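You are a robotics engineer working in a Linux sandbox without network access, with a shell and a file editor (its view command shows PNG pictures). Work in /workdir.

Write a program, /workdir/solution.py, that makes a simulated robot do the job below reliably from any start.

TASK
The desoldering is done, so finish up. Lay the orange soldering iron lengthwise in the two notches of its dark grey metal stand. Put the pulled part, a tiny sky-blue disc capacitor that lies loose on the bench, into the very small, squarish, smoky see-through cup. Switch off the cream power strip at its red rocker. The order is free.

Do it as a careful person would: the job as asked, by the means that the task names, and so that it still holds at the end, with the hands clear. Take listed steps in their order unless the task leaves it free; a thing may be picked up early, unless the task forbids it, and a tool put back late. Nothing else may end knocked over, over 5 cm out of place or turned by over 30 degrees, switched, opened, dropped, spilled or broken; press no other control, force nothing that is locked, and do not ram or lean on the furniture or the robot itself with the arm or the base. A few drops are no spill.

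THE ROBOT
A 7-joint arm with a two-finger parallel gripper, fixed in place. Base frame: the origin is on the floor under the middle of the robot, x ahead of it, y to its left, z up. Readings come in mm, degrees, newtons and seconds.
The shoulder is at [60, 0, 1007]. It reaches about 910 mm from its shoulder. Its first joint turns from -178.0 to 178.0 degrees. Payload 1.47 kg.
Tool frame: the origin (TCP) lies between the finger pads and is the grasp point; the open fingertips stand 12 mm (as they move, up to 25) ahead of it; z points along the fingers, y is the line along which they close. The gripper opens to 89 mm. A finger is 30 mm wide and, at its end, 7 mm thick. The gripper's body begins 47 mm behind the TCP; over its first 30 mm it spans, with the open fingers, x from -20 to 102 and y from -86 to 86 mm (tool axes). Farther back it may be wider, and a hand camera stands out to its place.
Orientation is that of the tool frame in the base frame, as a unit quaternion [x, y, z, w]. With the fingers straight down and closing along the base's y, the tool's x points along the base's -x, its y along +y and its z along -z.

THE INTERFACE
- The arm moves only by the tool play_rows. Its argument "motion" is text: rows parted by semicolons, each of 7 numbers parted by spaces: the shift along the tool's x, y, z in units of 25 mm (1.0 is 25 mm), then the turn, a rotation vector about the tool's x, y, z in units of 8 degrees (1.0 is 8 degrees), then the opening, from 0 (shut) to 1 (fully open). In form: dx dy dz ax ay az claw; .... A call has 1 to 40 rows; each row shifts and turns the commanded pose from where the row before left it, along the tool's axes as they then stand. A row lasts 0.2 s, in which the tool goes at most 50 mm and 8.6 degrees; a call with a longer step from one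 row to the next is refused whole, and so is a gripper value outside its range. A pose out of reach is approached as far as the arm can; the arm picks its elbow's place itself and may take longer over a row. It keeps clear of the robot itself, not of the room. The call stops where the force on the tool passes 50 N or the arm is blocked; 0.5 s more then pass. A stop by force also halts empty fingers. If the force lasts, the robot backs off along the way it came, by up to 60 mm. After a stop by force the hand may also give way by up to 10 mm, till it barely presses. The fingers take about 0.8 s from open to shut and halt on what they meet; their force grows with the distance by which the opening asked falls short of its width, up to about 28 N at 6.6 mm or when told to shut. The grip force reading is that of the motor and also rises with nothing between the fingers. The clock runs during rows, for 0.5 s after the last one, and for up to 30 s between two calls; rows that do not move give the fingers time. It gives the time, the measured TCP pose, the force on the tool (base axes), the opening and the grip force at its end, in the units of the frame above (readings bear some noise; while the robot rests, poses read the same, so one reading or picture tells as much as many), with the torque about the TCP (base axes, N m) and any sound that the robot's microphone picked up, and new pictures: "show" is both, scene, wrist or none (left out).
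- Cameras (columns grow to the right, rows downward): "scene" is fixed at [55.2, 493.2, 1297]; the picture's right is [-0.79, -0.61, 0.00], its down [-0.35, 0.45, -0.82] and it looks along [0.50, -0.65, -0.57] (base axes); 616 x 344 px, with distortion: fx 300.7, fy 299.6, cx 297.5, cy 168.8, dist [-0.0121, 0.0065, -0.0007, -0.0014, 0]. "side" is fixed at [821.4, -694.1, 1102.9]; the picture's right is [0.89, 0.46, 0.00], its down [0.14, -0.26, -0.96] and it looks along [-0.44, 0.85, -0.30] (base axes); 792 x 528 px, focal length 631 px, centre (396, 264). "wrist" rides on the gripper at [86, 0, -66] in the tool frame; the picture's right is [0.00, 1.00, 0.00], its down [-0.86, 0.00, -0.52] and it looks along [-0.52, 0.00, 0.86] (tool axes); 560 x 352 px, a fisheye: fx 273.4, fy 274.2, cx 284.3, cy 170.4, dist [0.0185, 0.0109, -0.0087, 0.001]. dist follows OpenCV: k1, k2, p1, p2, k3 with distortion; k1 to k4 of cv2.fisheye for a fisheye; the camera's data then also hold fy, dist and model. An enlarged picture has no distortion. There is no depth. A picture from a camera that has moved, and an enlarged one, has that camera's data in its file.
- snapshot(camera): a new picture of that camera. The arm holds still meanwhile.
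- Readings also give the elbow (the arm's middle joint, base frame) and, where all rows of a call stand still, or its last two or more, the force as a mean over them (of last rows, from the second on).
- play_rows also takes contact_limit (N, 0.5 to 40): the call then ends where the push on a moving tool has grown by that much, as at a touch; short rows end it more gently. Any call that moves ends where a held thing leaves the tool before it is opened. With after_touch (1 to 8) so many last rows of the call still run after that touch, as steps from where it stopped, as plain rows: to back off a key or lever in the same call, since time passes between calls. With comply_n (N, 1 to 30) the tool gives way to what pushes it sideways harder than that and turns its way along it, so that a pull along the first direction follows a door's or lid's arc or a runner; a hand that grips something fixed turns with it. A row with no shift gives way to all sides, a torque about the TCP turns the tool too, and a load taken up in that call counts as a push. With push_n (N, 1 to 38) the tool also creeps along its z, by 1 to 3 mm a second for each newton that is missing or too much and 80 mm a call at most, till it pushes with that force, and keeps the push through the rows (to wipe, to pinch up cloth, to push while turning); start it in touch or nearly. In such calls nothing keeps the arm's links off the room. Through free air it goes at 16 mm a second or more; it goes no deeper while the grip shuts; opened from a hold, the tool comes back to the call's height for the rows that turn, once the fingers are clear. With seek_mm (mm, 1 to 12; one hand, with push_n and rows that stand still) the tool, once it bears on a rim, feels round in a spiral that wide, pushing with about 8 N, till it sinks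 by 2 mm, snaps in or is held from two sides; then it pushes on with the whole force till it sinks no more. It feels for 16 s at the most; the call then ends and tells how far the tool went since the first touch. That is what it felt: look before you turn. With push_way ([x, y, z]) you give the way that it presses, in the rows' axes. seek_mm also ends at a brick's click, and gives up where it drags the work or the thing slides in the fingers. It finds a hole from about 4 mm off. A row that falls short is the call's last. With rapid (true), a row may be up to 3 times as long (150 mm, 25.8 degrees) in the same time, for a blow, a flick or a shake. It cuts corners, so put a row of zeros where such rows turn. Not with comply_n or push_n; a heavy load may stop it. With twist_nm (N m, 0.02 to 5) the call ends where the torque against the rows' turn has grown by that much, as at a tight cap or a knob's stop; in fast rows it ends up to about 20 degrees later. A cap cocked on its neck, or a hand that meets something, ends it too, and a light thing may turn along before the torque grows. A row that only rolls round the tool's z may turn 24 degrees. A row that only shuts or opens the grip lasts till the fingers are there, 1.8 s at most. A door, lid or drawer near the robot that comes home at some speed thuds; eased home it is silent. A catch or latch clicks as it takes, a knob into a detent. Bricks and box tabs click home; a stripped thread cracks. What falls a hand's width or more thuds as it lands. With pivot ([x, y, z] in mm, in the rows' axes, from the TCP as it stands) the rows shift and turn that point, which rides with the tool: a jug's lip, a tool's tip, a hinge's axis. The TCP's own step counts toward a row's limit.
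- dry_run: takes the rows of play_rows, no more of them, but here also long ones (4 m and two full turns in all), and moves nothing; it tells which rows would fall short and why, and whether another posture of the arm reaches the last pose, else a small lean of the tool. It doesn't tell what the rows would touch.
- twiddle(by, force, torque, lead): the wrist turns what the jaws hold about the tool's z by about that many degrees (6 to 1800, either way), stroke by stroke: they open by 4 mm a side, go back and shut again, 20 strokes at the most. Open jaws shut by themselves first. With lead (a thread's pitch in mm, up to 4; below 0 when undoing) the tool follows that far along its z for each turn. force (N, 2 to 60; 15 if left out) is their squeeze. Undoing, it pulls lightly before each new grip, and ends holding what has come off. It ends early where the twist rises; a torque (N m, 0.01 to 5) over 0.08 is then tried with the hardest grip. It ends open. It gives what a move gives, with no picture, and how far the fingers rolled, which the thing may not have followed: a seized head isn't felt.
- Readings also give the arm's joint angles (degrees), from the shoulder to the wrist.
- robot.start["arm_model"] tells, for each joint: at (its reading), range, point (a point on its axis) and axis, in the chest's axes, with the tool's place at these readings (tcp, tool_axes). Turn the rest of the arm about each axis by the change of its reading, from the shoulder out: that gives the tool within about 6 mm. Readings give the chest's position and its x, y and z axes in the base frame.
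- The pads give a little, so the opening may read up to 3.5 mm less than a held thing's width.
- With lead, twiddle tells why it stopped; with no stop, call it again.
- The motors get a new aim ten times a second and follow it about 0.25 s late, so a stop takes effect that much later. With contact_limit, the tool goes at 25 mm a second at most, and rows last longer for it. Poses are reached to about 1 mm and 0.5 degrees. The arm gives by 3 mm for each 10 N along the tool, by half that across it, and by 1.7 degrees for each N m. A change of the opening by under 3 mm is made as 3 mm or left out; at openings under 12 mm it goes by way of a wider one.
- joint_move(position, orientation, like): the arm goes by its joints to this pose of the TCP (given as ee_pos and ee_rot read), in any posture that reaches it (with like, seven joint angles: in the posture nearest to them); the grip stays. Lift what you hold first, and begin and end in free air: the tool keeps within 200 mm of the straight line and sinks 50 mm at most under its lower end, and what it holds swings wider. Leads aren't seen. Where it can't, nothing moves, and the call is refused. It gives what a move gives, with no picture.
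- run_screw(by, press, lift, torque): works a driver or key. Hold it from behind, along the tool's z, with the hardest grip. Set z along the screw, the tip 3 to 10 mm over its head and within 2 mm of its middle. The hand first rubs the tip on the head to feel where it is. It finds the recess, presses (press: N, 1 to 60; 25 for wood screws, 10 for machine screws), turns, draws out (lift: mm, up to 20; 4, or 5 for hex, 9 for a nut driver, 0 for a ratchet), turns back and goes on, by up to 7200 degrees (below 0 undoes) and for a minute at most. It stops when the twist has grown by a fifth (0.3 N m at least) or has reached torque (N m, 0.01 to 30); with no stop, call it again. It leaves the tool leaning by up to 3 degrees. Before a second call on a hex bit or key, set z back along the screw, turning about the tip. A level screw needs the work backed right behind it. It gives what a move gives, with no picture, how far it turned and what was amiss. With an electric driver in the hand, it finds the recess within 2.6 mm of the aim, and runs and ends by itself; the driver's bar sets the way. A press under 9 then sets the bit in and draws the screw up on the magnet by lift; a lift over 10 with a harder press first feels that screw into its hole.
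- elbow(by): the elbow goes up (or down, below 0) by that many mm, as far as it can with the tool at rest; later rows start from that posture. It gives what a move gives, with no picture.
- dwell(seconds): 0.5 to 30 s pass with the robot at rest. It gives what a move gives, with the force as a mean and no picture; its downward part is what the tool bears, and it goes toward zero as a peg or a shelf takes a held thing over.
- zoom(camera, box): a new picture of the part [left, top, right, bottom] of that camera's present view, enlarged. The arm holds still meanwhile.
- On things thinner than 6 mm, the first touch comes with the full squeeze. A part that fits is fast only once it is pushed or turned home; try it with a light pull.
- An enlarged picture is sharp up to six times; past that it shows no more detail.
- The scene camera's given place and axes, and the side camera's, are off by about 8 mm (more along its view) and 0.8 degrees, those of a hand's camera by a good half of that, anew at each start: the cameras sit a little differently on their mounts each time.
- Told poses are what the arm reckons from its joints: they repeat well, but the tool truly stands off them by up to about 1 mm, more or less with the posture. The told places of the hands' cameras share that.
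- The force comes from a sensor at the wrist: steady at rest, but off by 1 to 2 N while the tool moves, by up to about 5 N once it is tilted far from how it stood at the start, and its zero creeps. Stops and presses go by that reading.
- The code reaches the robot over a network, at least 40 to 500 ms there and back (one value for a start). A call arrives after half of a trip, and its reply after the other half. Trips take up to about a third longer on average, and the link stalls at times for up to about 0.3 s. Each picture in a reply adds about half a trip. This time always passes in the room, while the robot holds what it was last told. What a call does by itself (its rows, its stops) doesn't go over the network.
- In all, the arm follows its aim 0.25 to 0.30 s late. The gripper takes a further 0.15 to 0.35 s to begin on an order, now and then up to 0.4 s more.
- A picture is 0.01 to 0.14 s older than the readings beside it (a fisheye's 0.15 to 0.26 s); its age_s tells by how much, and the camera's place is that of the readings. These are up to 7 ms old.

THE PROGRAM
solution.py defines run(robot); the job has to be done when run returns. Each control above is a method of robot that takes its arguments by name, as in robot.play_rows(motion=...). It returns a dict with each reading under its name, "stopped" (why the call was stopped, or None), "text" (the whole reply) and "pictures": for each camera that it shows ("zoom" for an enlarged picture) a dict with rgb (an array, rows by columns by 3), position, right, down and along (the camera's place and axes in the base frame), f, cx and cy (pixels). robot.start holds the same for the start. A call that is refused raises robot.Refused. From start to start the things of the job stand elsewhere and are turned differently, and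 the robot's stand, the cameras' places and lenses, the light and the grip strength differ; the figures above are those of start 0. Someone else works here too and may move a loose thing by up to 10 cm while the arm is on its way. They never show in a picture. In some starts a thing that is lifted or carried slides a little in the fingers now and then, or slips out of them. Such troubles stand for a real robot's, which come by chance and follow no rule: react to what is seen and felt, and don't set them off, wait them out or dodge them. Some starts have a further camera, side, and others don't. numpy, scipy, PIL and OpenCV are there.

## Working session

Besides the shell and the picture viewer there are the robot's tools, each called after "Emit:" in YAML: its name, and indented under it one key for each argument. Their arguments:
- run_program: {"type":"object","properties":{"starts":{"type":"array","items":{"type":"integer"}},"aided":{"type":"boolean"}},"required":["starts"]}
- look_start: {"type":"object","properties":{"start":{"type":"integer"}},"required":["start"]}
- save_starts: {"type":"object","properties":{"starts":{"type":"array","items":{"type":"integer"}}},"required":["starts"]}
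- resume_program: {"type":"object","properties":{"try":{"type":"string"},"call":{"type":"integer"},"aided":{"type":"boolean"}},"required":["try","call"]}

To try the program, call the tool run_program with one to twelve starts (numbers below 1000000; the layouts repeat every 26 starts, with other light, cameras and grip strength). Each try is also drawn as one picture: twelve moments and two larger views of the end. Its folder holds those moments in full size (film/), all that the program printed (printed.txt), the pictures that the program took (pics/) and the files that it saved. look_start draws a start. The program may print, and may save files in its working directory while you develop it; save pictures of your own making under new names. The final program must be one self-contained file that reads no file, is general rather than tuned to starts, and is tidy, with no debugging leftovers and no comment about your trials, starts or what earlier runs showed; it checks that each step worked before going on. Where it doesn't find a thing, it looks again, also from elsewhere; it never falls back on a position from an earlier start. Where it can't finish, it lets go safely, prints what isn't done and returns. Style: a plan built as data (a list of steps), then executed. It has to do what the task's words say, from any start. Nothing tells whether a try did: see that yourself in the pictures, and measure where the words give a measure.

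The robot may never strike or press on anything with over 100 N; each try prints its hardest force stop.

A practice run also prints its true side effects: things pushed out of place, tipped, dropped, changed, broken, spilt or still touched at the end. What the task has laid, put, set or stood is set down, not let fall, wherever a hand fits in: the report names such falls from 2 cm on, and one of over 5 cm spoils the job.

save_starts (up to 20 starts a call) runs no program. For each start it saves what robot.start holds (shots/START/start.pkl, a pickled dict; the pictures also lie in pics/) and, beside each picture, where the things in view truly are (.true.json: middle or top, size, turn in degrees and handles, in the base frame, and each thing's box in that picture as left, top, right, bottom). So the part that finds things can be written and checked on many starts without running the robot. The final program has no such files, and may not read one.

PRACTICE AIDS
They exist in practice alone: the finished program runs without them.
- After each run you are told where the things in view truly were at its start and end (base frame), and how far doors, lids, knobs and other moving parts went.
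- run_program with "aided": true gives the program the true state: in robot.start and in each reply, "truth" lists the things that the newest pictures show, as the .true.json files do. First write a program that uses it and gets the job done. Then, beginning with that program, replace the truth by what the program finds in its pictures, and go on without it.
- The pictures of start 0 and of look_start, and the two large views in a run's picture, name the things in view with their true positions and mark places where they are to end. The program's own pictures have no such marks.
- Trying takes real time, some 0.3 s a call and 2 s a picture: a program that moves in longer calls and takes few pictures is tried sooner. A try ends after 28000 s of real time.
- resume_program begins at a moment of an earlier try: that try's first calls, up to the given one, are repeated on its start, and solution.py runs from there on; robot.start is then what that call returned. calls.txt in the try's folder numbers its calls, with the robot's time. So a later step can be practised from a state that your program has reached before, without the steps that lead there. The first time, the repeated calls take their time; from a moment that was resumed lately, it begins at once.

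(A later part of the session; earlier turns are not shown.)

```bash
            pictures = [Picture(picture.data, self.mount) for picture in self.survey]
            tried = []
            for guess in likeliest(s for picture in pictures for s in thing.spot(picture, self.bench)):
                if len(tried) < 3 and apart(guess.pos, SHOULDER) < REACH:
                    if all(apart(guess.pos, other) > 60 for other in tried):
                        tried.append(guess.pos)
                        yield guess

    def locate(self, thing):
        """Find a thing afresh and measure its place."""
        for guess in self.guesses(thing):
            picture = self.look(guess.pos, 350, 270)
            for seen in likeliest(thing.spot(picture, self.bench))[:1]:
                found = apart(seen.pos, SHOULDER) < REACH and thing.measure(self, seen)
                if found:
                    self.known[thing] = found
                    return found
        raise Setback(f"{thing.name} was not found")

    def take(self, thing, narrowest, widest):
        """Shut the fingers on a thing."""
        self.arm.grip(0)
        self.held, self.grasp = thing, self.arm.aim
        require(narrowest < self.arm.width < widest, f"the fingers did not shut on {thing.name}")

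    def holding(self):
        return self.held is not None and self.arm.width > (15 if self.held is IRON else 2.5)

    def release(self):
        """Open the fingers a little at a time, and draw the hand out upward."""
        width = self.arm.width
        for wider in (3, 6, 9, 12, 22) if self.held is IRON else (13,):
            self.arm.grip(width + wider)
        self.known[self.held] = Sighting(at_height(self.arm.pose.pos, self.bench))
        self.held = None
        self.withdraw()

    def withdraw(self):
        self.arm.rise(self.arm.aim.pos[2] + 30, 10)
        self.arm.rise(self.bench + LOOK_HEIGHT + 20)
        self.arm.grip(FULL_OPENING)

    def let_go_safely(self):
        """After a setback: put back what is still held, and get the hand clear."""
        arm = self.arm
        arm.grip(arm.claw * FULL_OPENING)
        if self.holding():
            if apart(arm.aim.pos, self.grasp.pos) > 5:
                arm.rise(self.bench + TRAVEL_HEIGHT - 30, 12)
                arm.move(self.grasp.lifted_to(arm.aim.pos[2]), 14, 3)
            arm.move(arm.aim.lifted_to(self.bench + FINGERTIP), 3, contact_limit=3)
        if self.held:
            self.release()
        elif self.bench is not None:
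            self.withdraw()

E
cat > src/50_steps.py <<'E'

# -------------------------------------------------- steps: getting to know

# Views of the capacitor that pin down the camera's mount.
CALIBRATION_VIEWS = [dict(distance=240, turn=0), dict(distance=240, turn=120, aside=130),
                     dict(distance=240, turn=150), dict(distance=450, turn=90),
                     dict(distance=450, turn=-90), dict(distance=240, turn=-150),
                     dict(distance=240, turn=-120, aside=-130)]
CALIBRATION_SLANTS = [(28, 90), (28, -90)]


def bench_is_known(place):
    return place.bench is not None


def survey_bench(place):
    place.look_round(*SURVEYS[0])
    place.bench = bench_level(place.survey)


def camera_is_calibrated(place):
    return place.calibrated


def find_capacitor(place):
    place.locate(CAPACITOR)


def calibrate_on_capacitor(place):
    capacitor = place.known[CAPACITOR]
    views = CALIBRATION_VIEWS + [dict(distance=230, slant=slant * unit(azimuth(capacitor.pos) + side), turn=side)
                                 for slant, side in CALIBRATION_SLANTS]
    pictures, pixels = [], []
    for view in views:
        picture = place.look(capacitor.pos, reach=35, **view)
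        disc = disc_near(picture, capacitor.pos, 25)
        if disc:
            pictures.append(picture)
            pixels.append(picture.project(disc.pos))
    require(len(pictures) >= len(views) - 2, "the capacitor was lost from view")
    mount, pos, misses = calibrate(pictures, pixels, capacitor.pos)
    require(misses.max() < 3, "the views of the capacitor disagree")
    place.mount, place.bench, place.calibrated = mount, pos[2] - DISC_MIDDLE, True
    place.known[CAPACITOR] = replace(capacitor, pos=pos)


# ---------------------------------------------------- steps: the capacitor

CAPACITOR_OPENING = 29.0


def finger_overlap(pose, opening, points, margin):
    """How deep the deepest of some points, widened by margin, stands in the fingers' way."""
    x, y, _ = np.abs(Pose(pose.pos, pose.heading).rot.inv().apply(np.array(points) - pose.pos)).T
    depth = np.minimum(FINGER_HALF_WIDTH - x, opening / 2 + FINGER_THICKNESS - y) + margin
    return max(0.0, depth.max())


def capacitor_is_in_cup(place):
    cup = place.locate(CUP)
    return disc_near(place.zoom(cup.pos, 40), cup.pos + 5 * UP, 13.5) is not None


def reach_over_capacitor(place):
    """Hover with the fingers across the leads and clear of the cup, and look once more."""
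    capacitor, cup = place.known[CAPACITOR], place.known[CUP]
    options = []
    for facing, twist, shift in product((0, 180), (0, -25, 25, -50, 50), (0, -9, 9)):
        pose = pose_with([shift, 0, FINGERTIP - DISC_MIDDLE], capacitor.pos, capacitor.yaw + facing + twist)
        crowding = finger_overlap(pose, CAPACITOR_OPENING, [cup.pos], CUP_RADIUS + 2)
        awkward = strain(pose) + abs(posture(pose)[0][6]) / 200
        options.append((20 * crowding + 10 * awkward + abs(twist) + 3 * abs(shift), pose))
    place.grasp = cheapest(options)
    place.go(place.grasp.shifted(100 * UP))
    place.arm.claw = CAPACITOR_OPENING / FULL_OPENING
    place.arm.glide(place.grasp.shifted(55 * UP))
    require(disc_near(place.zoom(capacitor.pos, 35), capacitor.pos, 4), "the capacitor is not where it was")


def pick_up_capacitor(place):
    """Feel for the bench with the fingertips, and pinch the disc just above it."""
    arm, grasp = place.arm, place.grasp
    arm.glide(grasp.shifted(26 * UP), 15)
    require(arm.move(grasp.shifted(7 * UP), 4, contact_limit=4), "something is in the fingers' way")
    arm.move(grasp.shifted(-7 * UP), 0.8, contact_limit=2.5)
    require(arm.pose.pos[2] < grasp.pos[2] + 4, "something is in the fingers' way")
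    arm.glide(arm.aim.shifted(0.6 * UP))
    place.take(CAPACITOR, 2.5, 13)
    arm.glide(arm.aim.shifted(70 * UP), 15)
    require(place.holding(), "the capacitor slipped out")


def carry_capacitor_to_cup(place):
    """Bring the middle of the held capacitor over the cup, and see that the cup is still there."""
    arm = place.arm
    capacitor = place.known[CAPACITOR]
    leads = place.grasp.rot.inv().apply(unit(capacitor.yaw)) * CAPACITOR_MIDDLE
    for _ in range(3):
        cup = place.known[CUP]
        poses = [Pose(cup.pos + 100 * UP, arm.aim.heading + turn) for turn in range(-180, 180, 10)]
        hover = cheapest([(10 * strain(pose) + abs(wrap(pose.heading - arm.aim.heading)), pose) for pose in poses])
        arm.glide(hover, 25)
        seen = fit_cup(place.zoom(cup.pos + CUP_HEIGHT * UP, 40), cup)
        if (seen.score > 0.6 and apart(seen.pos, cup.pos) < 4) or apart(place.locate(CUP).pos, cup.pos) < 3:
            break
    else:
        raise Setback("the cup does not stay in its place")
    arm.glide(hover, 25)
    fingertips = arm.pose.point([0, 0, FINGERTIP - 1])
    disc = disc_near(place.zoom(fingertips, 25), fingertips, FINGER_HALF_WIDTH + 3)
    require(place.holding(), "the capacitor slipped out")
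    off_centre = at_height((disc.pos if disc else fingertips) - fingertips + hover.rot.apply(leads), 0)
    arm.glide(hover.lifted_to(place.bench + CUP_HEIGHT + FINGERTIP + 12).shifted(-off_centre), 12)


def let_capacitor_into_cup(place):
    """The fingers do not fit into the cup, so they open just over its rim."""
    arm = place.arm
    arm.move(arm.aim.lifted_to(place.bench + CUP_HEIGHT + FINGERTIP + 2), 2, contact_limit=2.5)
    require(place.holding(), "the capacitor slipped out")
    place.release()


# ------------------------------------------------------- steps: the switch

PRESS_POINT, PRESS_LEAN, PRESS_FORCE = np.array([-10.5, 0.0, 0.0]), 20.0, 43.0


def strip_is_off(place):
    return place.locate(ROCKER).rise > 0


def touch_rocker(place):
    """Set an edge of the shut fingertips on the rocker's O end."""
    arm, rocker = place.arm, place.known[ROCKER]
    poses = [pose_with([side * FINGER_HALF_WIDTH, 0, FINGERTIP], rocker.point(PRESS_POINT),
                       rocker.yaw + 90 - 90 * side, PRESS_LEAN * unit(rocker.yaw)) for side in (-1, 1)]
    touch = cheapest([(strain(poses[0]), poses[0]), (strain(poses[1]) + 5, poses[1])])
    place.go(touch.shifted(80 * UP))
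    arm.grip(0)
    arm.glide(touch.shifted(30 * UP), 20)
    arm.settle(touch.shifted(30 * UP))
    require(arm.move(arm.aim.shifted(-20 * UP), 4, contact_limit=5), "something lies over the rocker")
    require(not arm.move(arm.aim.shifted(-20 * UP), 1, contact_limit=3), "the fingers missed the rocker")


def press_rocker(place):
    """Push until it clicks, steering against the fingertip's creep toward the pivot."""
    arm, inward = place.arm, unit(place.known[ROCKER].yaw)
    start = arm.pose.pos
    for _ in range(12):
        if "click" in arm.reply["text"] or np.linalg.norm(arm.force) > PRESS_FORCE or arm.pose.pos[2] < start[2] - 9:
            break
        creep = (arm.pose.pos - start) @ inward
        arm.move(arm.aim.shifted(-3.5 * UP - inward * (1.2 + np.clip(creep, -1.2, 2))), 2)
    place.withdraw()


# --------------------------------------------------------- steps: the iron

IRON_OPENING = 55.0
GRIP_PLACES = (-20.0, -40.0, -4.0)
GRIP_DEPTH = 13.5
CARRY_HEIGHT, CARRY_ARCH = 115.0, 110.0
CORD_END = -150.0
CORD_FROM_ROCKER = np.array([40.0, 80.0, 0.0])


@dataclass
class Carry:
    """A way to bring the iron to its stand. facing is 1 when the camera is over
    the cord's end of the iron and -1 when it is over the flange."""
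    grasp: Pose
    facing: int
    lean: float
    path: list


def iron_is_in_stand(place):
    """True when the iron lies along the stand in both notches; a first lay has to be well centred."""
    stand, iron = place.locate(STAND), place.locate(IRON)
    along = stand.own(iron.pos)[0] - IRON_IN_STAND[0]
    at_notches = np.array([stand.own(iron.point([x - IRON_IN_STAND[0] - along, 0, 0])) for x, *_ in NOTCHES])
    off = np.abs(at_notches - IRON_IN_STAND)[:, 1:].max(0)
    return (abs(wrap(iron.yaw - stand.yaw)) < 10 and off[0] < 6 and off[1] < 7
            and abs(along) < (5.5 if place.times_laid < 3 else 16))


def over_stand(stand, iron_ahead, facing, lean, z):
    """The pose that holds the iron, whose origin lies iron_ahead of the fingers, over its seat."""
    pos = stand.point(IRON_IN_STAND - [iron_ahead, 0, 0])
    return Pose(at_height(pos, z), stand.yaw + 90 - 90 * facing, lean * unit(stand.yaw))


def arched_path(start, end, roll, cord_end, anchor, pull, rows):
    """Poses that take the cord's end up, in toward where the cord comes from, and
    over, while the hand turns by roll. That keeps the slack from sweeping the bench."""
    a, b = (at_height(Pose(pose.pos, pose.heading).point(cord_end) - anchor, 0) for pose in (start, end))
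    near, far = np.linalg.norm(a), np.linalg.norm(b)
    size = min(1.0, abs(roll) / 140)
    path = []
    for time in np.arange(1, rows + 1) / rows:
        share, arch = np.clip((time - 0.2 * size) / (1 - 0.4 * size), 0, 1), size * min(1, 4 * time, 4 * (1 - time))
        radius = near + (far - near) * share
        radius += (pull * min(near, far) - radius) * arch
        point = anchor + radius * unit(bearing(a) + wrap(bearing(b) - bearing(a)) * share)
        z = start.pos[2] + (end.pos[2] - start.pos[2]) * share + arch * CARRY_ARCH
        pose = pose_with(cord_end, at_height(point, z), start.heading + roll * share)
        path.append(replace(pose, lean=start.lean + (end.lean - start.lean) * share))
    return path


def winding(angles):
    """How far from zero a run of angles gets, counted on past half a turn."""
    return float(np.abs(np.unwrap(angles, period=360)).max())


def plan_carry(place):
    """Choose the grasp and the way to the stand that are easiest on the arm and the cord."""
    iron, stand = place.known[IRON], place.known[STAND]
    rocker = place.known.get(ROCKER)
    anchor = rocker.point(CORD_FROM_ROCKER) if rocker else iron.point([2 * CORD_END, 0, 0])
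    plates = stand.point(STAND_PLATES.points)
    grip = cheapest([(finger_overlap(Pose(iron.point([x, 0, 0]), iron.yaw), IRON_OPENING, plates, 3)
                      + (rank - place.blocked) % len(GRIP_PLACES), x) for rank, x in enumerate(GRIP_PLACES)])
    pitch = np.clip(iron.rise - IRON_RISE, -20, 20) if abs(iron.rise - IRON_RISE) > 4 else 0.0
    height = max(place.bench + CARRY_HEIGHT, iron.pos[2] + GRIP_DEPTH + 55)
    beside = 85 * unit(stand.yaw + 90) * np.sign(stand.own(anchor)[1])
    short = wrap(stand.yaw - iron.yaw)
    options = []
    for facing, outward, roll, pull in product((1, -1), (0, 8, 16), (short, short - 360 * np.sign(short)),
                                               (0.65, 0.8, 1.0)):
        lean = outward * unit(azimuth(iron.pos))
        grasp = pose_with([0, 0, GRIP_DEPTH], iron.point([grip, 0, 0]), iron.yaw + 90 - 90 * facing,
                          lean + pitch * unit(iron.yaw))
        lean_along = lean @ unit(iron.yaw)
        end = over_stand(stand, -grip, facing, lean_along, place.bench + CARRY_HEIGHT + 25)
        cord_end = np.array([-facing * (CORD_END - grip), 0, 0])
        route = (grasp.lifted_to(height), end.shifted(beside), roll, cord_end, anchor, pull)
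        poses = [grasp] + arched_path(*route, 24) + [end]
        cords = [pose.point(cord_end) - anchor for pose in poses]
        kink = winding([wrap(pose.heading + 90 - 90 * facing - bearing(cord)) for pose, cord in zip(poses, cords)])
        last_joint = winding([posture(pose)[0][6] for pose in poses])
        cost = (100 * pull + max(np.hypot(*cord[:2]) for cord in cords) + 300 * (kink > 180) + 5 * outward
                + 0.3 * last_joint + 1000 * (last_joint > 180) + 10 * max(strain(pose, 180) for pose in poses))
        length = sum(np.linalg.norm(a.pos - b.pos) for a, b in zip(poses[1:-2], poses[2:-1]))
        options.append((cost, (grasp, facing, lean_along, route, int(max(length / 11, abs(roll) / 1.85)) + 2)))
    grasp, facing, lean_along, route, rows = cheapest(options)
    place.carry = Carry(grasp, facing, lean_along, arched_path(*route, rows))


def reach_over_iron(place):
    iron, grasp = place.known[IRON], place.carry.grasp
    place.arm.travel(grasp.shifted(115 * UP), place.bench + TRAVEL_HEIGHT)
    seen = read_iron(place.zoom(iron.pos, 300), iron)
    require(seen and np.all(np.abs(iron.own(seen.pos)[:2]) < [15, 5]), "the iron is not where it was")


def pick_up_iron(place):
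    arm, carry = place.arm, place.carry
    arm.claw = (IRON_OPENING if place.blocked < 2 else IRON_OPENING - 12) / FULL_OPENING
    arm.glide(carry.grasp.shifted(65 * UP), 12)
    arm.move(carry.grasp, 5, contact_limit=8)
    if arm.pose.pos[2] > carry.grasp.pos[2] + 8:
        place.blocked += 1
        raise Setback("something is in the fingers' way")
    place.take(IRON, 20, 37)
    arm.glide(carry.grasp.lifted_to(carry.path[0].pos[2]), 12)
    require(place.holding(), "the iron slipped out")


def carry_iron_to_stand(place):
    """Stop beside the stand, and see where it is now."""
    arm = place.arm
    require(arm.follow(place.carry.path), arm.stopped or "the arm fell short of a pose")
    picture = place.zoom(place.known[STAND].pos, 300)
    guesses = [place.known[STAND]] + likeliest(spot_stand(picture, place.bench))
    stand = next(filter(None, (read_stand(picture, guess) for guess in guesses)), None)
    require(stand and abs(wrap(stand.yaw - guesses[0].yaw)) < 45, "the stand is not where it was")
    if apart(stand.pos, guesses[0].pos) > 4 or abs(wrap(stand.yaw - guesses[0].yaw)) > 2:
        place.known[STAND] = stand


def iron_ahead(place):
    """How far the held iron's origin lies ahead of the fingers, from the handle's end under the camera."""
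    pose, facing = place.arm.pose, place.carry.facing
    picture = place.zoom(pose.point([40, 0, GRIP_DEPTH]), 300)
    rays = pose.rot.inv().apply(picture.rays(np.argwhere(is_orange(picture.rgb))[:, ::-1])).reshape(-1, 3)
    eye = pose.rot.inv().apply(picture.eye - pose.pos)
    x, y, _ = (eye + rays * (GRIP_DEPTH - eye[2]) / rays[:, 2:]).T
    x = x[(np.abs(y) < 16) & (x > 0)]
    require(place.holding() and len(x) > 2000, "the iron slipped out")
    end = np.percentile(x, 99.9)
    return -end - HANDLE_BACK if facing > 0 else end - HANDLE_FRONT


def lower_iron_into_notches(place):
    arm, carry, stand = place.arm, place.carry, place.known[STAND]
    ahead = place.known[IRON].own(carry.grasp.point([0, 0, GRIP_DEPTH]))[0] * -1
    arm.glide(over_stand(stand, ahead, carry.facing, carry.lean, place.bench + CARRY_HEIGHT), 10, 3)
    ahead = iron_ahead(place)
    require(-15 < ahead < 52, "the iron sits badly in the fingers")
    seated = place.bench + IRON_IN_STAND[2] + GRIP_DEPTH
    above = over_stand(stand, ahead, carry.facing, carry.lean, seated + 34)
    arm.glide(above, 8, 3)
    arm.settle(above)
    for _ in range(4):
        before = arm.pose.pos[2]
        touched = not arm.move(arm.aim.lifted_to(seated - 14), 1.5, contact_limit=3)
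        require(place.holding(), "the iron slipped out")
        require(touched, "the iron did not meet the notches")
        if arm.pose.pos[2] < seated + 5 or arm.pose.pos[2] > before - 2:
            return
    raise Setback("the iron did not come to rest")


def let_go_of_iron(place):
    place.release()
    place.times_laid += 1

E
cat > src/60_plan.py <<'E'

# ---------------------------------------------------------------- the plan

@dataclass
class Task:
    """A goal, the check that it is reached, and the steps that lead to it."""
    goal: str
    reached: Callable
    steps: list
    attempts: int


SURVEY = Task("survey the bench", bench_is_known, [survey_bench], 2)
CALIBRATE = Task("calibrate the hand camera", camera_is_calibrated, [find_capacitor, calibrate_on_capacitor], 3)
STOW_CAPACITOR = Task("put the capacitor into the cup", capacitor_is_in_cup,
                      [find_capacitor, reach_over_capacitor, pick_up_capacitor,
                       carry_capacitor_to_cup, let_capacitor_into_cup], 8)
SWITCH_OFF = Task("switch off the power strip", strip_is_off, [touch_rocker, press_rocker], 4)
REST_IRON = Task("lay the iron in its stand", iron_is_in_stand,
                 [plan_carry, reach_over_iron, pick_up_iron, carry_iron_to_stand,
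                  lower_iron_into_notches, let_go_of_iron], 12)

# A task that is already reached is only checked, so the last three entries
# make sure that nothing was undone while the iron and its cord were moved.
PLAN = [SURVEY, CALIBRATE, STOW_CAPACITOR, SWITCH_OFF, REST_IRON, STOW_CAPACITOR, SWITCH_OFF, REST_IRON]


def carry_out(task, place):
    """Run a task's steps until its check passes; False if its attempts run out."""
    for attempts_left in range(task.attempts, -1, -1):
        try:
            if task.reached(place):
                return True
            for step in task.steps if attempts_left else []:
                step(place)
        except (Setback, place.robot.Refused) as setback:
            print(f"Setback while trying to {task.goal}: {setback}")
            place.let_go_safely()
    return False


def run(robot):
    place = Workplace(robot)
    failed = []
    for task in PLAN:
        if task not in failed and (SURVEY in failed or not carry_out(task, place)):
            failed.append(task)
    for task in failed:
        print(f"Not done: {task.goal}.")
    if not failed:
        print("The capacitor is in the cup, the strip is off and the iron lies in its stand.")
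E
cat > dev/harness.py <<'E'


# ===== development harness
import pickle,builtins,traceback,time as _time
_OUT=open('log.txt','w'); _LOG=[]; _T={}; _T0={}; _STEP=['']
np.set_printoptions(precision=1,suppress=True,linewidth=220)
def log(*a): builtins.print(*a,file=_OUT,flush=True)
def print(*a): log('PRINT',*a); builtins.print(str(a[0])[:150])
def _upd(r):
    for t in r.get('truth') or []:
        _T[t['name']]=t; _T0.setdefault(t['name'],t)
class _Spy:
    def __init__(s,r): s.r=r; s.start=r.start; s.Refused=r.Refused; s.last=r.start; s.n=0; _upd(r.start)
    def __getattr__(s,name):
        def call(**k):
            s.n+=1
            try: r=getattr(s.r,name)(**k)
            except s.r.Refused as e: log('  REFUSED',name,str(e)[:150]); raise
            _upd(r)
            if name=='zoom':
                c=dict(r['pictures']['zoom']); c.update(tag=_STEP[0],tcp=np.array(s.last['ee_pos']),quat=s.last['ee_rot'],truth=r.get('truth'),width=s.last['grip_width'],mount=_P[0].mount,bench=_P[0].bench)
                c['png']=cv2.imencode('.png',c.pop('rgb'))[1]; _LOG.append(c); log('  pic',len(_LOG)-1)
            else:
                s.last=r
                extra=[l[:90] for l in r['text'].split('\n') if not l.startswith(('time_s','ee_','force:','torque','grip_w','grasp_f','joint','elbow','chest','mean f','truth'))]
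                log(' ',s.n,name[:5],k.get('motion','').count(';')+1,r['time_s'],r['ee_pos'],'F',r['force'],'w',r['grip_width'],'J',np.round(r['joint angles']).astype(int).tolist(),extra or '')
            return r
        return call
_P=[None]
def _true(thing):
    t=_T.get({CAPACITOR:'sky blue disc capacitor',CUP:'small clear cup',ROCKER:'red strip switch',STAND:'soldering iron rest',IRON:'orange soldering iron'}[thing])
    if not t: return None
    c=np.array(t['centre'],float)
    if thing is CAPACITOR: return Sighting(c+3.5*unit(t['yaw']),t['yaw']+180)
    if thing is CUP: return Sighting(c-10*UP,t['yaw'])
    if thing is STAND: return Sighting(at_height(c,720),t['yaw']+90)
    if thing is IRON: return Sighting(c,t['yaw']+180)
    return Sighting(np.array(t['handles'][0],float),bearing(np.cross(t['axis'],UP)),-t['now'])
_locate=Workplace.locate
def _loc(s,thing):
    n=len(_LOG); f=_locate(s,thing); t=_true(thing)
    log('LOCATED',thing.name,f.pos,'yaw %.1f rise %.1f score %.2f'%(f.yaw,f.rise,f.score),'pics',len(_LOG)-n,*(('ERR',t.own(f.pos),'%.1f'%wrap(f.yaw-t.yaw),t.rise) if t else ()))
    return f
Workplace.locate=_loc
_init=Workplace.__init__
def _ini(s,r): _init(s,r); _P[0]=s
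Workplace.__init__=_ini
_cal=calibrate
def calibrate(*a):
    r=_cal(*a); log('CAL',r[0].round(2).tolist(),r[1],r[2]); return r
_ia=iron_ahead
def iron_ahead(place):
    a=_ia(place); t=_true(IRON); log('AHEAD %.1f'%a,-t.own(place.arm.pose.pos) if t else ''); return a
def _wrapf(f):
    def g(place):
        _STEP[0]=f.__name__; log('STEP',f.__name__); r=f(place)
        if r is not None: log('CHECK',f.__name__,r)
        if f.__name__=='plan_carry': c=place.carry; log('CARRY',c.facing,c.grasp,len(c.path),'roll %.0f'%(c.path[-1].heading-c.grasp.heading),'top %.0f'%max(p.pos[2] for p in c.path))
        return r
    return g
for _t in {id(t):t for t in PLAN}.values(): _t.reached=_wrapf(_t.reached); _t.steps=[_wrapf(f) for f in _t.steps]
_run=run
def run(robot):
    spy=_Spy(robot); t0=_time.process_time()
    try:
        _run(spy)
        if _T and 'red strip switch' in _T:
            p=_P[0]; _STEP[0]='overview'; t=_true(ROCKER); p.look(t.point([60,80,0]),330,270); p.look(at_height((t.pos+_true(STAND).pos)/2,720),490,400)
    except Exception as e:
        log(traceback.format_exc()); builtins.print('EXC',repr(e))
    pickle.dump(_LOG,open('log.pkl','wb'))
    if _T:
        out=[]
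        for n,t in _T.items():
            if n in ('sky blue disc capacitor','orange soldering iron') or 'cord' in n or 'centre' not in t: continue
            d=np.linalg.norm(np.array(t['centre'])-_T0[n]['centre']); r=abs(wrap(t.get('yaw',0)-_T0[n].get('yaw',0)))
            if d>5 or r>5: out.append((n.split()[-1],round(d),round(r)))
        S,I=_true(STAND),_true(IRON)
        log('SHIFTS',out,'cap',np.array(_T['sky blue disc capacitor']['centre'])-_T['small clear cup']['centre'],'iron',S.own(I.pos)-IRON_IN_STAND,wrap(I.yaw-S.yaw),'tilt',_T['orange soldering iron']['tilt'],'sw',_T['red strip switch']['now'],'pics',len(_LOG),'calls',spy.n,'t',spy.last['time_s'],'cpu %.0f'%(_time.process_time()-t0))
E
cat > dev/build.sh <<'E'
cd /workdir; cat src/*.py $1 > solution.py; python3 -c "import solution" && rm -f log.txt; wc -l solution.py
E
cat > dev/sum.sh <<'E'
for d in "$@"; do echo "== $d"; grep -E "Setback|Not done|SHIFTS|Error|REFUSED" $d/log.txt | cut -c1-230; done
E
sh dev/build.sh dev/harness.py; python3 - <<'E'
import sys; sys.path.insert(0,'/workdir/dev')
from P import *
print(CAMERA_AXES.as_matrix().T)
E
```

```text
1334 solution.py
[[ 0.    1.    0.  ]
 [-0.86  0.   -0.52]
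 [-0.52 -0.    0.86]]
```

```bash
cd /workdir && ls && wc -l src/*.py dev/harness.py && cat src/00_head.py src/10_motion.py src/20_camera.py
```

```text
dev
pics
runs
shots
solution.py
src
start0
   32 src/00_head.py
  239 src/10_motion.py
  108 src/20_camera.py
  164 src/30_shapes.py
  212 src/31_things.py
  129 src/40_place.py
  320 src/50_steps.py
   51 src/60_plan.py
   79 dev/harness.py
 1334 total
"""Finish up after desoldering: the pulled capacitor goes into the small cup, the
power strip is switched off, and the soldering iron is laid in its stand.

Everything is found in pictures of the hand camera. Lengths are in mm, angles in
degrees and forces in newtons. The job itself is the list PLAN at the end.
"""
from copy import copy
from dataclasses import dataclass, field, replace
from functools import cached_property
from itertools import product
from typing import Callable

import cv2
import numpy as np
from scipy.optimize import least_squares, minimize
from scipy.spatial.transform import Rotation

UP = np.array([0.0, 0.0, 1.0])
LEVEL = np.zeros(3)

# The arm and its hand.
SHOULDER = np.array([60.0, 0.0, 1007.0])
UPPER_ARM, UPPER_ARM_BEND = 297.7, 10.2
FOREARM, FOREARM_BEND = 351.2, 12.75
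WRIST_BACK, WRIST_ASIDE = 247.0, 76.0
REACH = 820.0
FULL_OPENING = 89.0
FINGERTIP, FINGER_HALF_WIDTH, FINGER_THICKNESS = 24.5, 15.0, 9.0
CAMERA_IN_TOOL = np.array([86.5, 0.0, -65.0])
CAMERA_TILT = 31.2
CAMERA_AXES = Rotation.from_euler("zy", [90, -CAMERA_TILT], degrees=True)

# ---------------------------------------------------------------- geometry

def wrap(angle):
    return (angle + 180.0) % 360.0 - 180.0


def unit(angle):
    """The horizontal unit vector at this angle from the base's x."""
    return np.array([np.cos(np.radians(angle)), np.sin(np.radians(angle)), 0.0])


def bearing(vector):
    return float(np.degrees(np.arctan2(vector[1], vector[0])))


def normed(vector):
    return vector / np.linalg.norm(vector, axis=-1, keepdims=True)


def at_height(point, z):
    return np.array([point[0], point[1], z], float)


def apart(a, b):
    """The horizontal distance between two points."""
    return float(np.hypot(a[0] - b[0], a[1] - b[1]))


def azimuth(point):
    return bearing(point - SHOULDER)


def cheapest(options):
    """The choice with the least cost, among pairs of a cost and a choice."""
    return min(options, key=lambda option: option[0])[1]


def angle_about(axis, a, b):
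    return float(np.degrees(np.arctan2(np.cross(a, b) @ axis, a @ b)))


@dataclass
class Pose:
    """A tool pose: fingers down with the camera looking toward heading, then
    swung by lean (a horizontal vector in degrees, where the fingers point)."""
    pos: np.ndarray
    heading: float
    lean: np.ndarray = field(default_factory=LEVEL.copy)

    @classmethod
    def of(cls, pos, rot):
        z = rot.apply(UP)
        size = np.hypot(z[0], z[1])
        lean = at_height(z, 0) / max(size, 1e-9) * np.degrees(np.arctan2(size, -z[2]))
        upright = Rotation.from_rotvec(np.cross(UP, lean), degrees=True) * rot
        return cls(np.array(pos, float), bearing(upright.apply([-1, 0, 0])), lean)

    @property
    def rot(self):
        swing = Rotation.from_rotvec(np.cross(self.lean, UP), degrees=True)
        return swing * Rotation.from_euler("yz", [180, self.heading], degrees=True)

    def point(self, in_tool):
        return self.pos + self.rot.apply(in_tool)

    def shifted(self, by):
        return replace(self, pos=self.pos + by)

    def lifted_to(self, z):
        return replace(self, pos=at_height(self.pos, z))


def pose_with(in_tool, target, heading, lean=LEVEL):
    """The pose that brings a point riding with the tool onto a target."""
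    pose = Pose(np.zeros(3), heading, lean)
    return pose.shifted(target - pose.point(in_tool))


def posture(pose):
    """Elbow-up joint angles for a pose, and how far the arm is stretched."""
    y, z = pose.rot.apply([[0, 1, 0], [0, 0, 1]])
    forearm = unit(azimuth(pose.pos))
    for _ in range(5):
        wrist = pose.pos - WRIST_BACK * z - WRIST_ASIDE * normed(forearm - (forearm @ z) * z)
        j1, out, rise = azimuth(wrist), apart(wrist, SHOULDER), wrist[2] - SHOULDER[2]
        span = np.hypot(out, rise)
        cosines = [(span ** 2 + a * a - b * b) / (2 * span * a)
                   for a, b in ((UPPER_ARM, FOREARM), (FOREARM, UPPER_ARM))]
        above, below = np.degrees(np.arccos(np.clip(cosines, -1, 1)))
        slope = np.degrees(np.arctan2(out, rise))
        j2, pitch = slope - above - UPPER_ARM_BEND, slope + below + FOREARM_BEND
        forearm = unit(j1) * np.sin(np.radians(pitch)) + UP * np.cos(np.radians(pitch))
    hinge = normed(np.cross(forearm, z))
    joints = [j1, j2, 0.0, pitch - j2, angle_about(forearm, unit(j1 + 90), hinge),
              angle_about(hinge, forearm, z), angle_about(z, -hinge, y)]
    return [float(j) for j in joints], float(span)


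def strain(pose, last_joint=163):
    """Zero for a pose that the arm reaches at ease, more the more awkward it is."""
    joints, span = posture(pose)
    excess = [span - (UPPER_ARM + FOREARM - 12), 250 - span, abs(joints[4]) - 75,
              18 - joints[5], abs(joints[6]) - last_joint]
    return float(np.sum(np.maximum(excess, 0)))


def roll_between(start, goal, joint7):
    """The change of heading that keeps the last joint inside its range."""
    def nominal(pose):
        return wrap(180 + azimuth(pose.pos) - pose.heading)
    if abs(wrap(nominal(goal) - nominal(start))) < 15:
        return wrap(goal.heading - start.heading)
    first = joint7 + wrap(nominal(start) - joint7)
    last = posture(goal)[0][6]
    last += wrap(nominal(goal) - last)
    return azimuth(goal.pos) - azimuth(start.pos) - (last - first)


def viewpoint(target, distance, slant=LEVEL, turn=0.0, aside=0.0, lowest=0.0):
    """An easy pose from which the hand camera looks down on a target. The view is
    swung by slant, turned round itself by about turn, and misses the target by aside."""
    swing = Rotation.from_rotvec(np.cross(slant, UP), degrees=True)
    in_tool = CAMERA_IN_TOOL + CAMERA_AXES.apply([aside, 0, distance])
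    options = []
    for offset in range(-180, 180, 15):
        heading = azimuth(target) + 180 + offset
        tilted = Pose.of(LEVEL, swing * Pose(LEVEL, heading, -CAMERA_TILT * unit(heading)).rot)
        pose = pose_with(in_tool, target, tilted.heading, tilted.lean)
        options.append((10 * (strain(pose) + max(0, lowest - pose.pos[2])) + abs(offset - turn), pose))
    return cheapest(options)


# --------------------------------------------------------------------- arm

class Setback(Exception):
    """A step went wrong in a way that a fresh attempt may mend."""


def require(condition, complaint):
    if not condition:
        raise Setback(complaint)


class Arm:
    """Moves the tool, and keeps track of the pose that was last commanded."""

    def __init__(self, robot):
        self.robot = robot
        self.reply = robot.start
        self.aim = self.pose
        self.claw = 1.0

    @property
    def pose(self):
        return Pose.of(self.reply["ee_pos"], Rotation.from_quat(self.reply["ee_rot"]))

    @property
    def width(self):
        return self.reply["grip_width"]

    @property
    def force(self):
        return np.array(self.reply["force"], float)

    @property
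    def stopped(self):
        return self.reply["stopped"]

    def _path(self, goal, step, turn):
        """Poses from the aim to a goal, on an arc round the shoulder."""
        start = self.aim
        roll = roll_between(start, goal, self.reply["joint angles"][6])
        a, b = (np.array([azimuth(p.pos), apart(p.pos, SHOULDER), p.pos[2]]) for p in (start, goal))
        length = np.linalg.norm((b - a) * [np.radians(max(a[1], b[1])), 1, 1])
        swing = abs(roll) + np.linalg.norm(goal.lean - start.lean)
        rows = int(np.ceil(max(length / step, swing / turn, 1)))
        for share in np.arange(1, rows + 1) / rows:
            angle, radius, z = a + (b - a) * share
            yield Pose(at_height(SHOULDER + radius * unit(angle), z), start.heading + roll * share,
                       start.lean + (goal.lean - start.lean) * share)

    def _row(self, a, b):
        shift = a.rot.inv().apply(b.pos - a.pos) / 25.0
        turn = (a.rot.inv() * b.rot).as_rotvec(degrees=True) / 8.0
        return " ".join("%.5f" % v for v in (*shift, *turn, self.claw))

    def follow(self, path, **options):
        """Pass through poses, one to a row; True if nothing stopped the move."""
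        for first in range(0, len(path), 40):
            part = [self.aim] + path[first:first + 40]
            motion = ";".join(self._row(a, b) for a, b in zip(part, part[1:]))
            self.reply = self.robot.play_rows(motion=motion, **options)
            self.aim = part[-1]
            off = np.linalg.norm(self.pose.pos - self.aim.pos)
            if self.stopped or off > 4 + np.linalg.norm(self.force):
                self.aim = self.pose
                return False
        return True

    def move(self, goal, step=35.0, turn=7.5, **options):
        """Go to a pose by rows of at most step mm; True if nothing stopped the move."""
        return self.follow(list(self._path(goal, step, turn)), **options)

    def glide(self, goal, step=35.0, turn=7.5, **options):
        """A move through free air, which has to arrive."""
        require(self.move(goal, step, turn, **options), self.stopped or "the arm fell short of a pose")

    def settle(self, goal):
        """Trim away what the tool stands off a goal."""
        for _ in range(2):
            miss = goal.pos - self.pose.pos
            if np.linalg.norm(miss) > 0.8:
                self.glide(self.aim.shifted(miss))

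    def rise(self, z, step=25.0):
        if self.aim.pos[2] < z - 1:
            self.move(self.aim.lifted_to(z), step)

    def travel(self, goal, safe_z):
        """Bring the hand to a pose, high up and in an easy posture."""
        self.rise(safe_z)
        above = goal.lifted_to(max(goal.pos[2], safe_z))
        try:
            self.reply = self.robot.joint_move(position=above.pos.tolist(),
                                               orientation=above.rot.as_quat().tolist(),
                                               like=posture(above)[0])
            self.aim = self.pose
        except self.robot.Refused:
            self.glide(above)
        if np.linalg.norm(self.pose.pos - goal.pos) > 3:
            self.glide(goal)

    def grip(self, width):
        """Open or shut the fingers to this many mm, with the arm at rest."""
        self.claw = float(np.clip(width / FULL_OPENING, 0, 1))
        self.reply = self.robot.play_rows(motion=self._row(self.aim, self.aim))
        if self.stopped:
            self.aim = self.pose


# ------------------------------------------------------------------ camera

def blurred(image, sigma):
    return cv2.GaussianBlur(image, (0, 0), sigma)


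def sampled(image, pixels):
    """An image's values at an array of pixel positions."""
    grid = np.asarray(pixels, np.float32).reshape(len(pixels), -1, 2)
    values = cv2.remap(image, grid, None, cv2.INTER_LINEAR, borderMode=cv2.BORDER_REPLICATE)
    return values.reshape(np.shape(pixels)[:-1] + image.shape[2:])


class Picture:
    """An enlarged picture of the hand camera; mount corrects the camera's told
    place (mm) and axes (degrees), along and about its right, down and along."""

    def __init__(self, data, mount=np.zeros(6)):
        self.data = data
        told = np.array([data["right"], data["down"], data["along"]], float).T
        self.eye = np.array(data["position"], float) + told @ mount[:3]
        self.axes = told @ Rotation.from_rotvec(mount[3:], degrees=True).as_matrix()
        self.focal = float(data["f"])
        self.middle = np.array([data["cx"], data["cy"]], float) - 0.5

    @cached_property
    def rgb(self):
        return np.ascontiguousarray(self.data["rgb"], np.float32)

    def repainted(self, rgb):
        other = copy(self)
        other.rgb = rgb
        return other

    def project(self, points):
        local = (points - self.eye) @ self.axes
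        return self.middle + self.focal * local[..., :2] / np.maximum(local[..., 2:], 1.0)

    def rays(self, pixels):
        flat = (np.asarray(pixels, float) - self.middle) / self.focal
        return normed(np.concatenate([flat, np.ones_like(flat[..., :1])], -1) @ self.axes.T)

    def on_level(self, pixels, z):
        """Where the rays through pixels meet the level z."""
        rays = self.rays(pixels)
        return self.eye + rays * (z - self.eye[2]) / np.minimum(rays[..., 2:], -0.05)

    def grain(self, point):
        """The size of a pixel at a point, in mm."""
        return float((point - self.eye) @ self.axes[:, 2]) / self.focal

    def shows(self, points):
        """Which points lie inside the picture."""
        pixels = self.project(points)
        return np.all((pixels > 2) & (pixels < np.array(self.rgb.shape[1::-1]) - 3), -1)

    def shows_freely(self, points):
        """Which points lie inside the picture and not behind the open hand."""
        aside, down = np.moveaxis((self.project(points) - self.middle) / self.focal, -1, 0)
        return self.shows(points) & (down < np.where(np.abs(aside) < 0.28, 0.8, 0.17))

    def chart(self, places):
        """The picture redrawn on a grid of places."""
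        middle = places[len(places) // 2, places.shape[1] // 2]
        cell = np.linalg.norm(places[0, 1] - places[0, 0])
        return sampled(blurred(self.rgb, max(0.5, 0.4 * cell / self.grain(middle))), self.project(places))

    def footprint(self, z, cell):
        """A grid of places that covers what the picture shows of the level z."""
        width, height = self.rgb.shape[1::-1]
        centre, edge = self.on_level([[width / 2, height / 2], [0, 0]], z)
        return grid(centre, min(apart(centre, edge), 520), cell)


def grid(centre, reach, cell):
    """Places on the level of centre, with x by column and y by row."""
    ticks = np.arange(-reach, reach + cell / 2, cell)
    return centre + np.dstack([*np.meshgrid(ticks, ticks), np.zeros((len(ticks),) * 2)])


def bench_level(pictures):
    """The height at which overlapping pictures show the same pattern."""
    def agreement(z):
        total = 0.0
        for pair in zip(pictures, pictures[1:]):
            places = grid(at_height((pair[0].eye + pair[1].eye) / 2, z), 300, 5.0)
            shared = pair[0].shows_freely(places) & pair[1].shows_freely(places)
            a, b = (np.log(picture.chart(places) + 20) for picture in pair)
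            a, b = (np.tanh(10 * (blurred(c, 1) - blurred(c, 3)))[shared] for c in (a, b))
            total += np.sum(a * b) / np.sqrt((np.sum(a * a) + 50) * (np.sum(b * b) + 50))
        return total
    return float(max(SHOULDER[2] - np.arange(100, 500, 5), key=agreement))


def calibrate(pictures, pixels, guess):
    """The mount and the landmark's place that fit its pixels in pictures from
    several sides, and by how many mm each picture still misses it."""
    def misses(values):
        mounted = [Picture(picture.data, values[:6]) for picture in pictures]
        return np.array([(p.project(values[6:]) - pixel) * p.grain(guess) for p, pixel in zip(mounted, pixels)])

    def misfit(values):
        return np.concatenate([misses(values).ravel() / 0.5, values[:3] / 4, values[3:6] / 0.4])

    values = least_squares(misfit, np.concatenate([np.zeros(6), guess]), loss="soft_l1", f_scale=2).x
    return values[:6], values[6:], np.linalg.norm(misses(values), axis=1)
```

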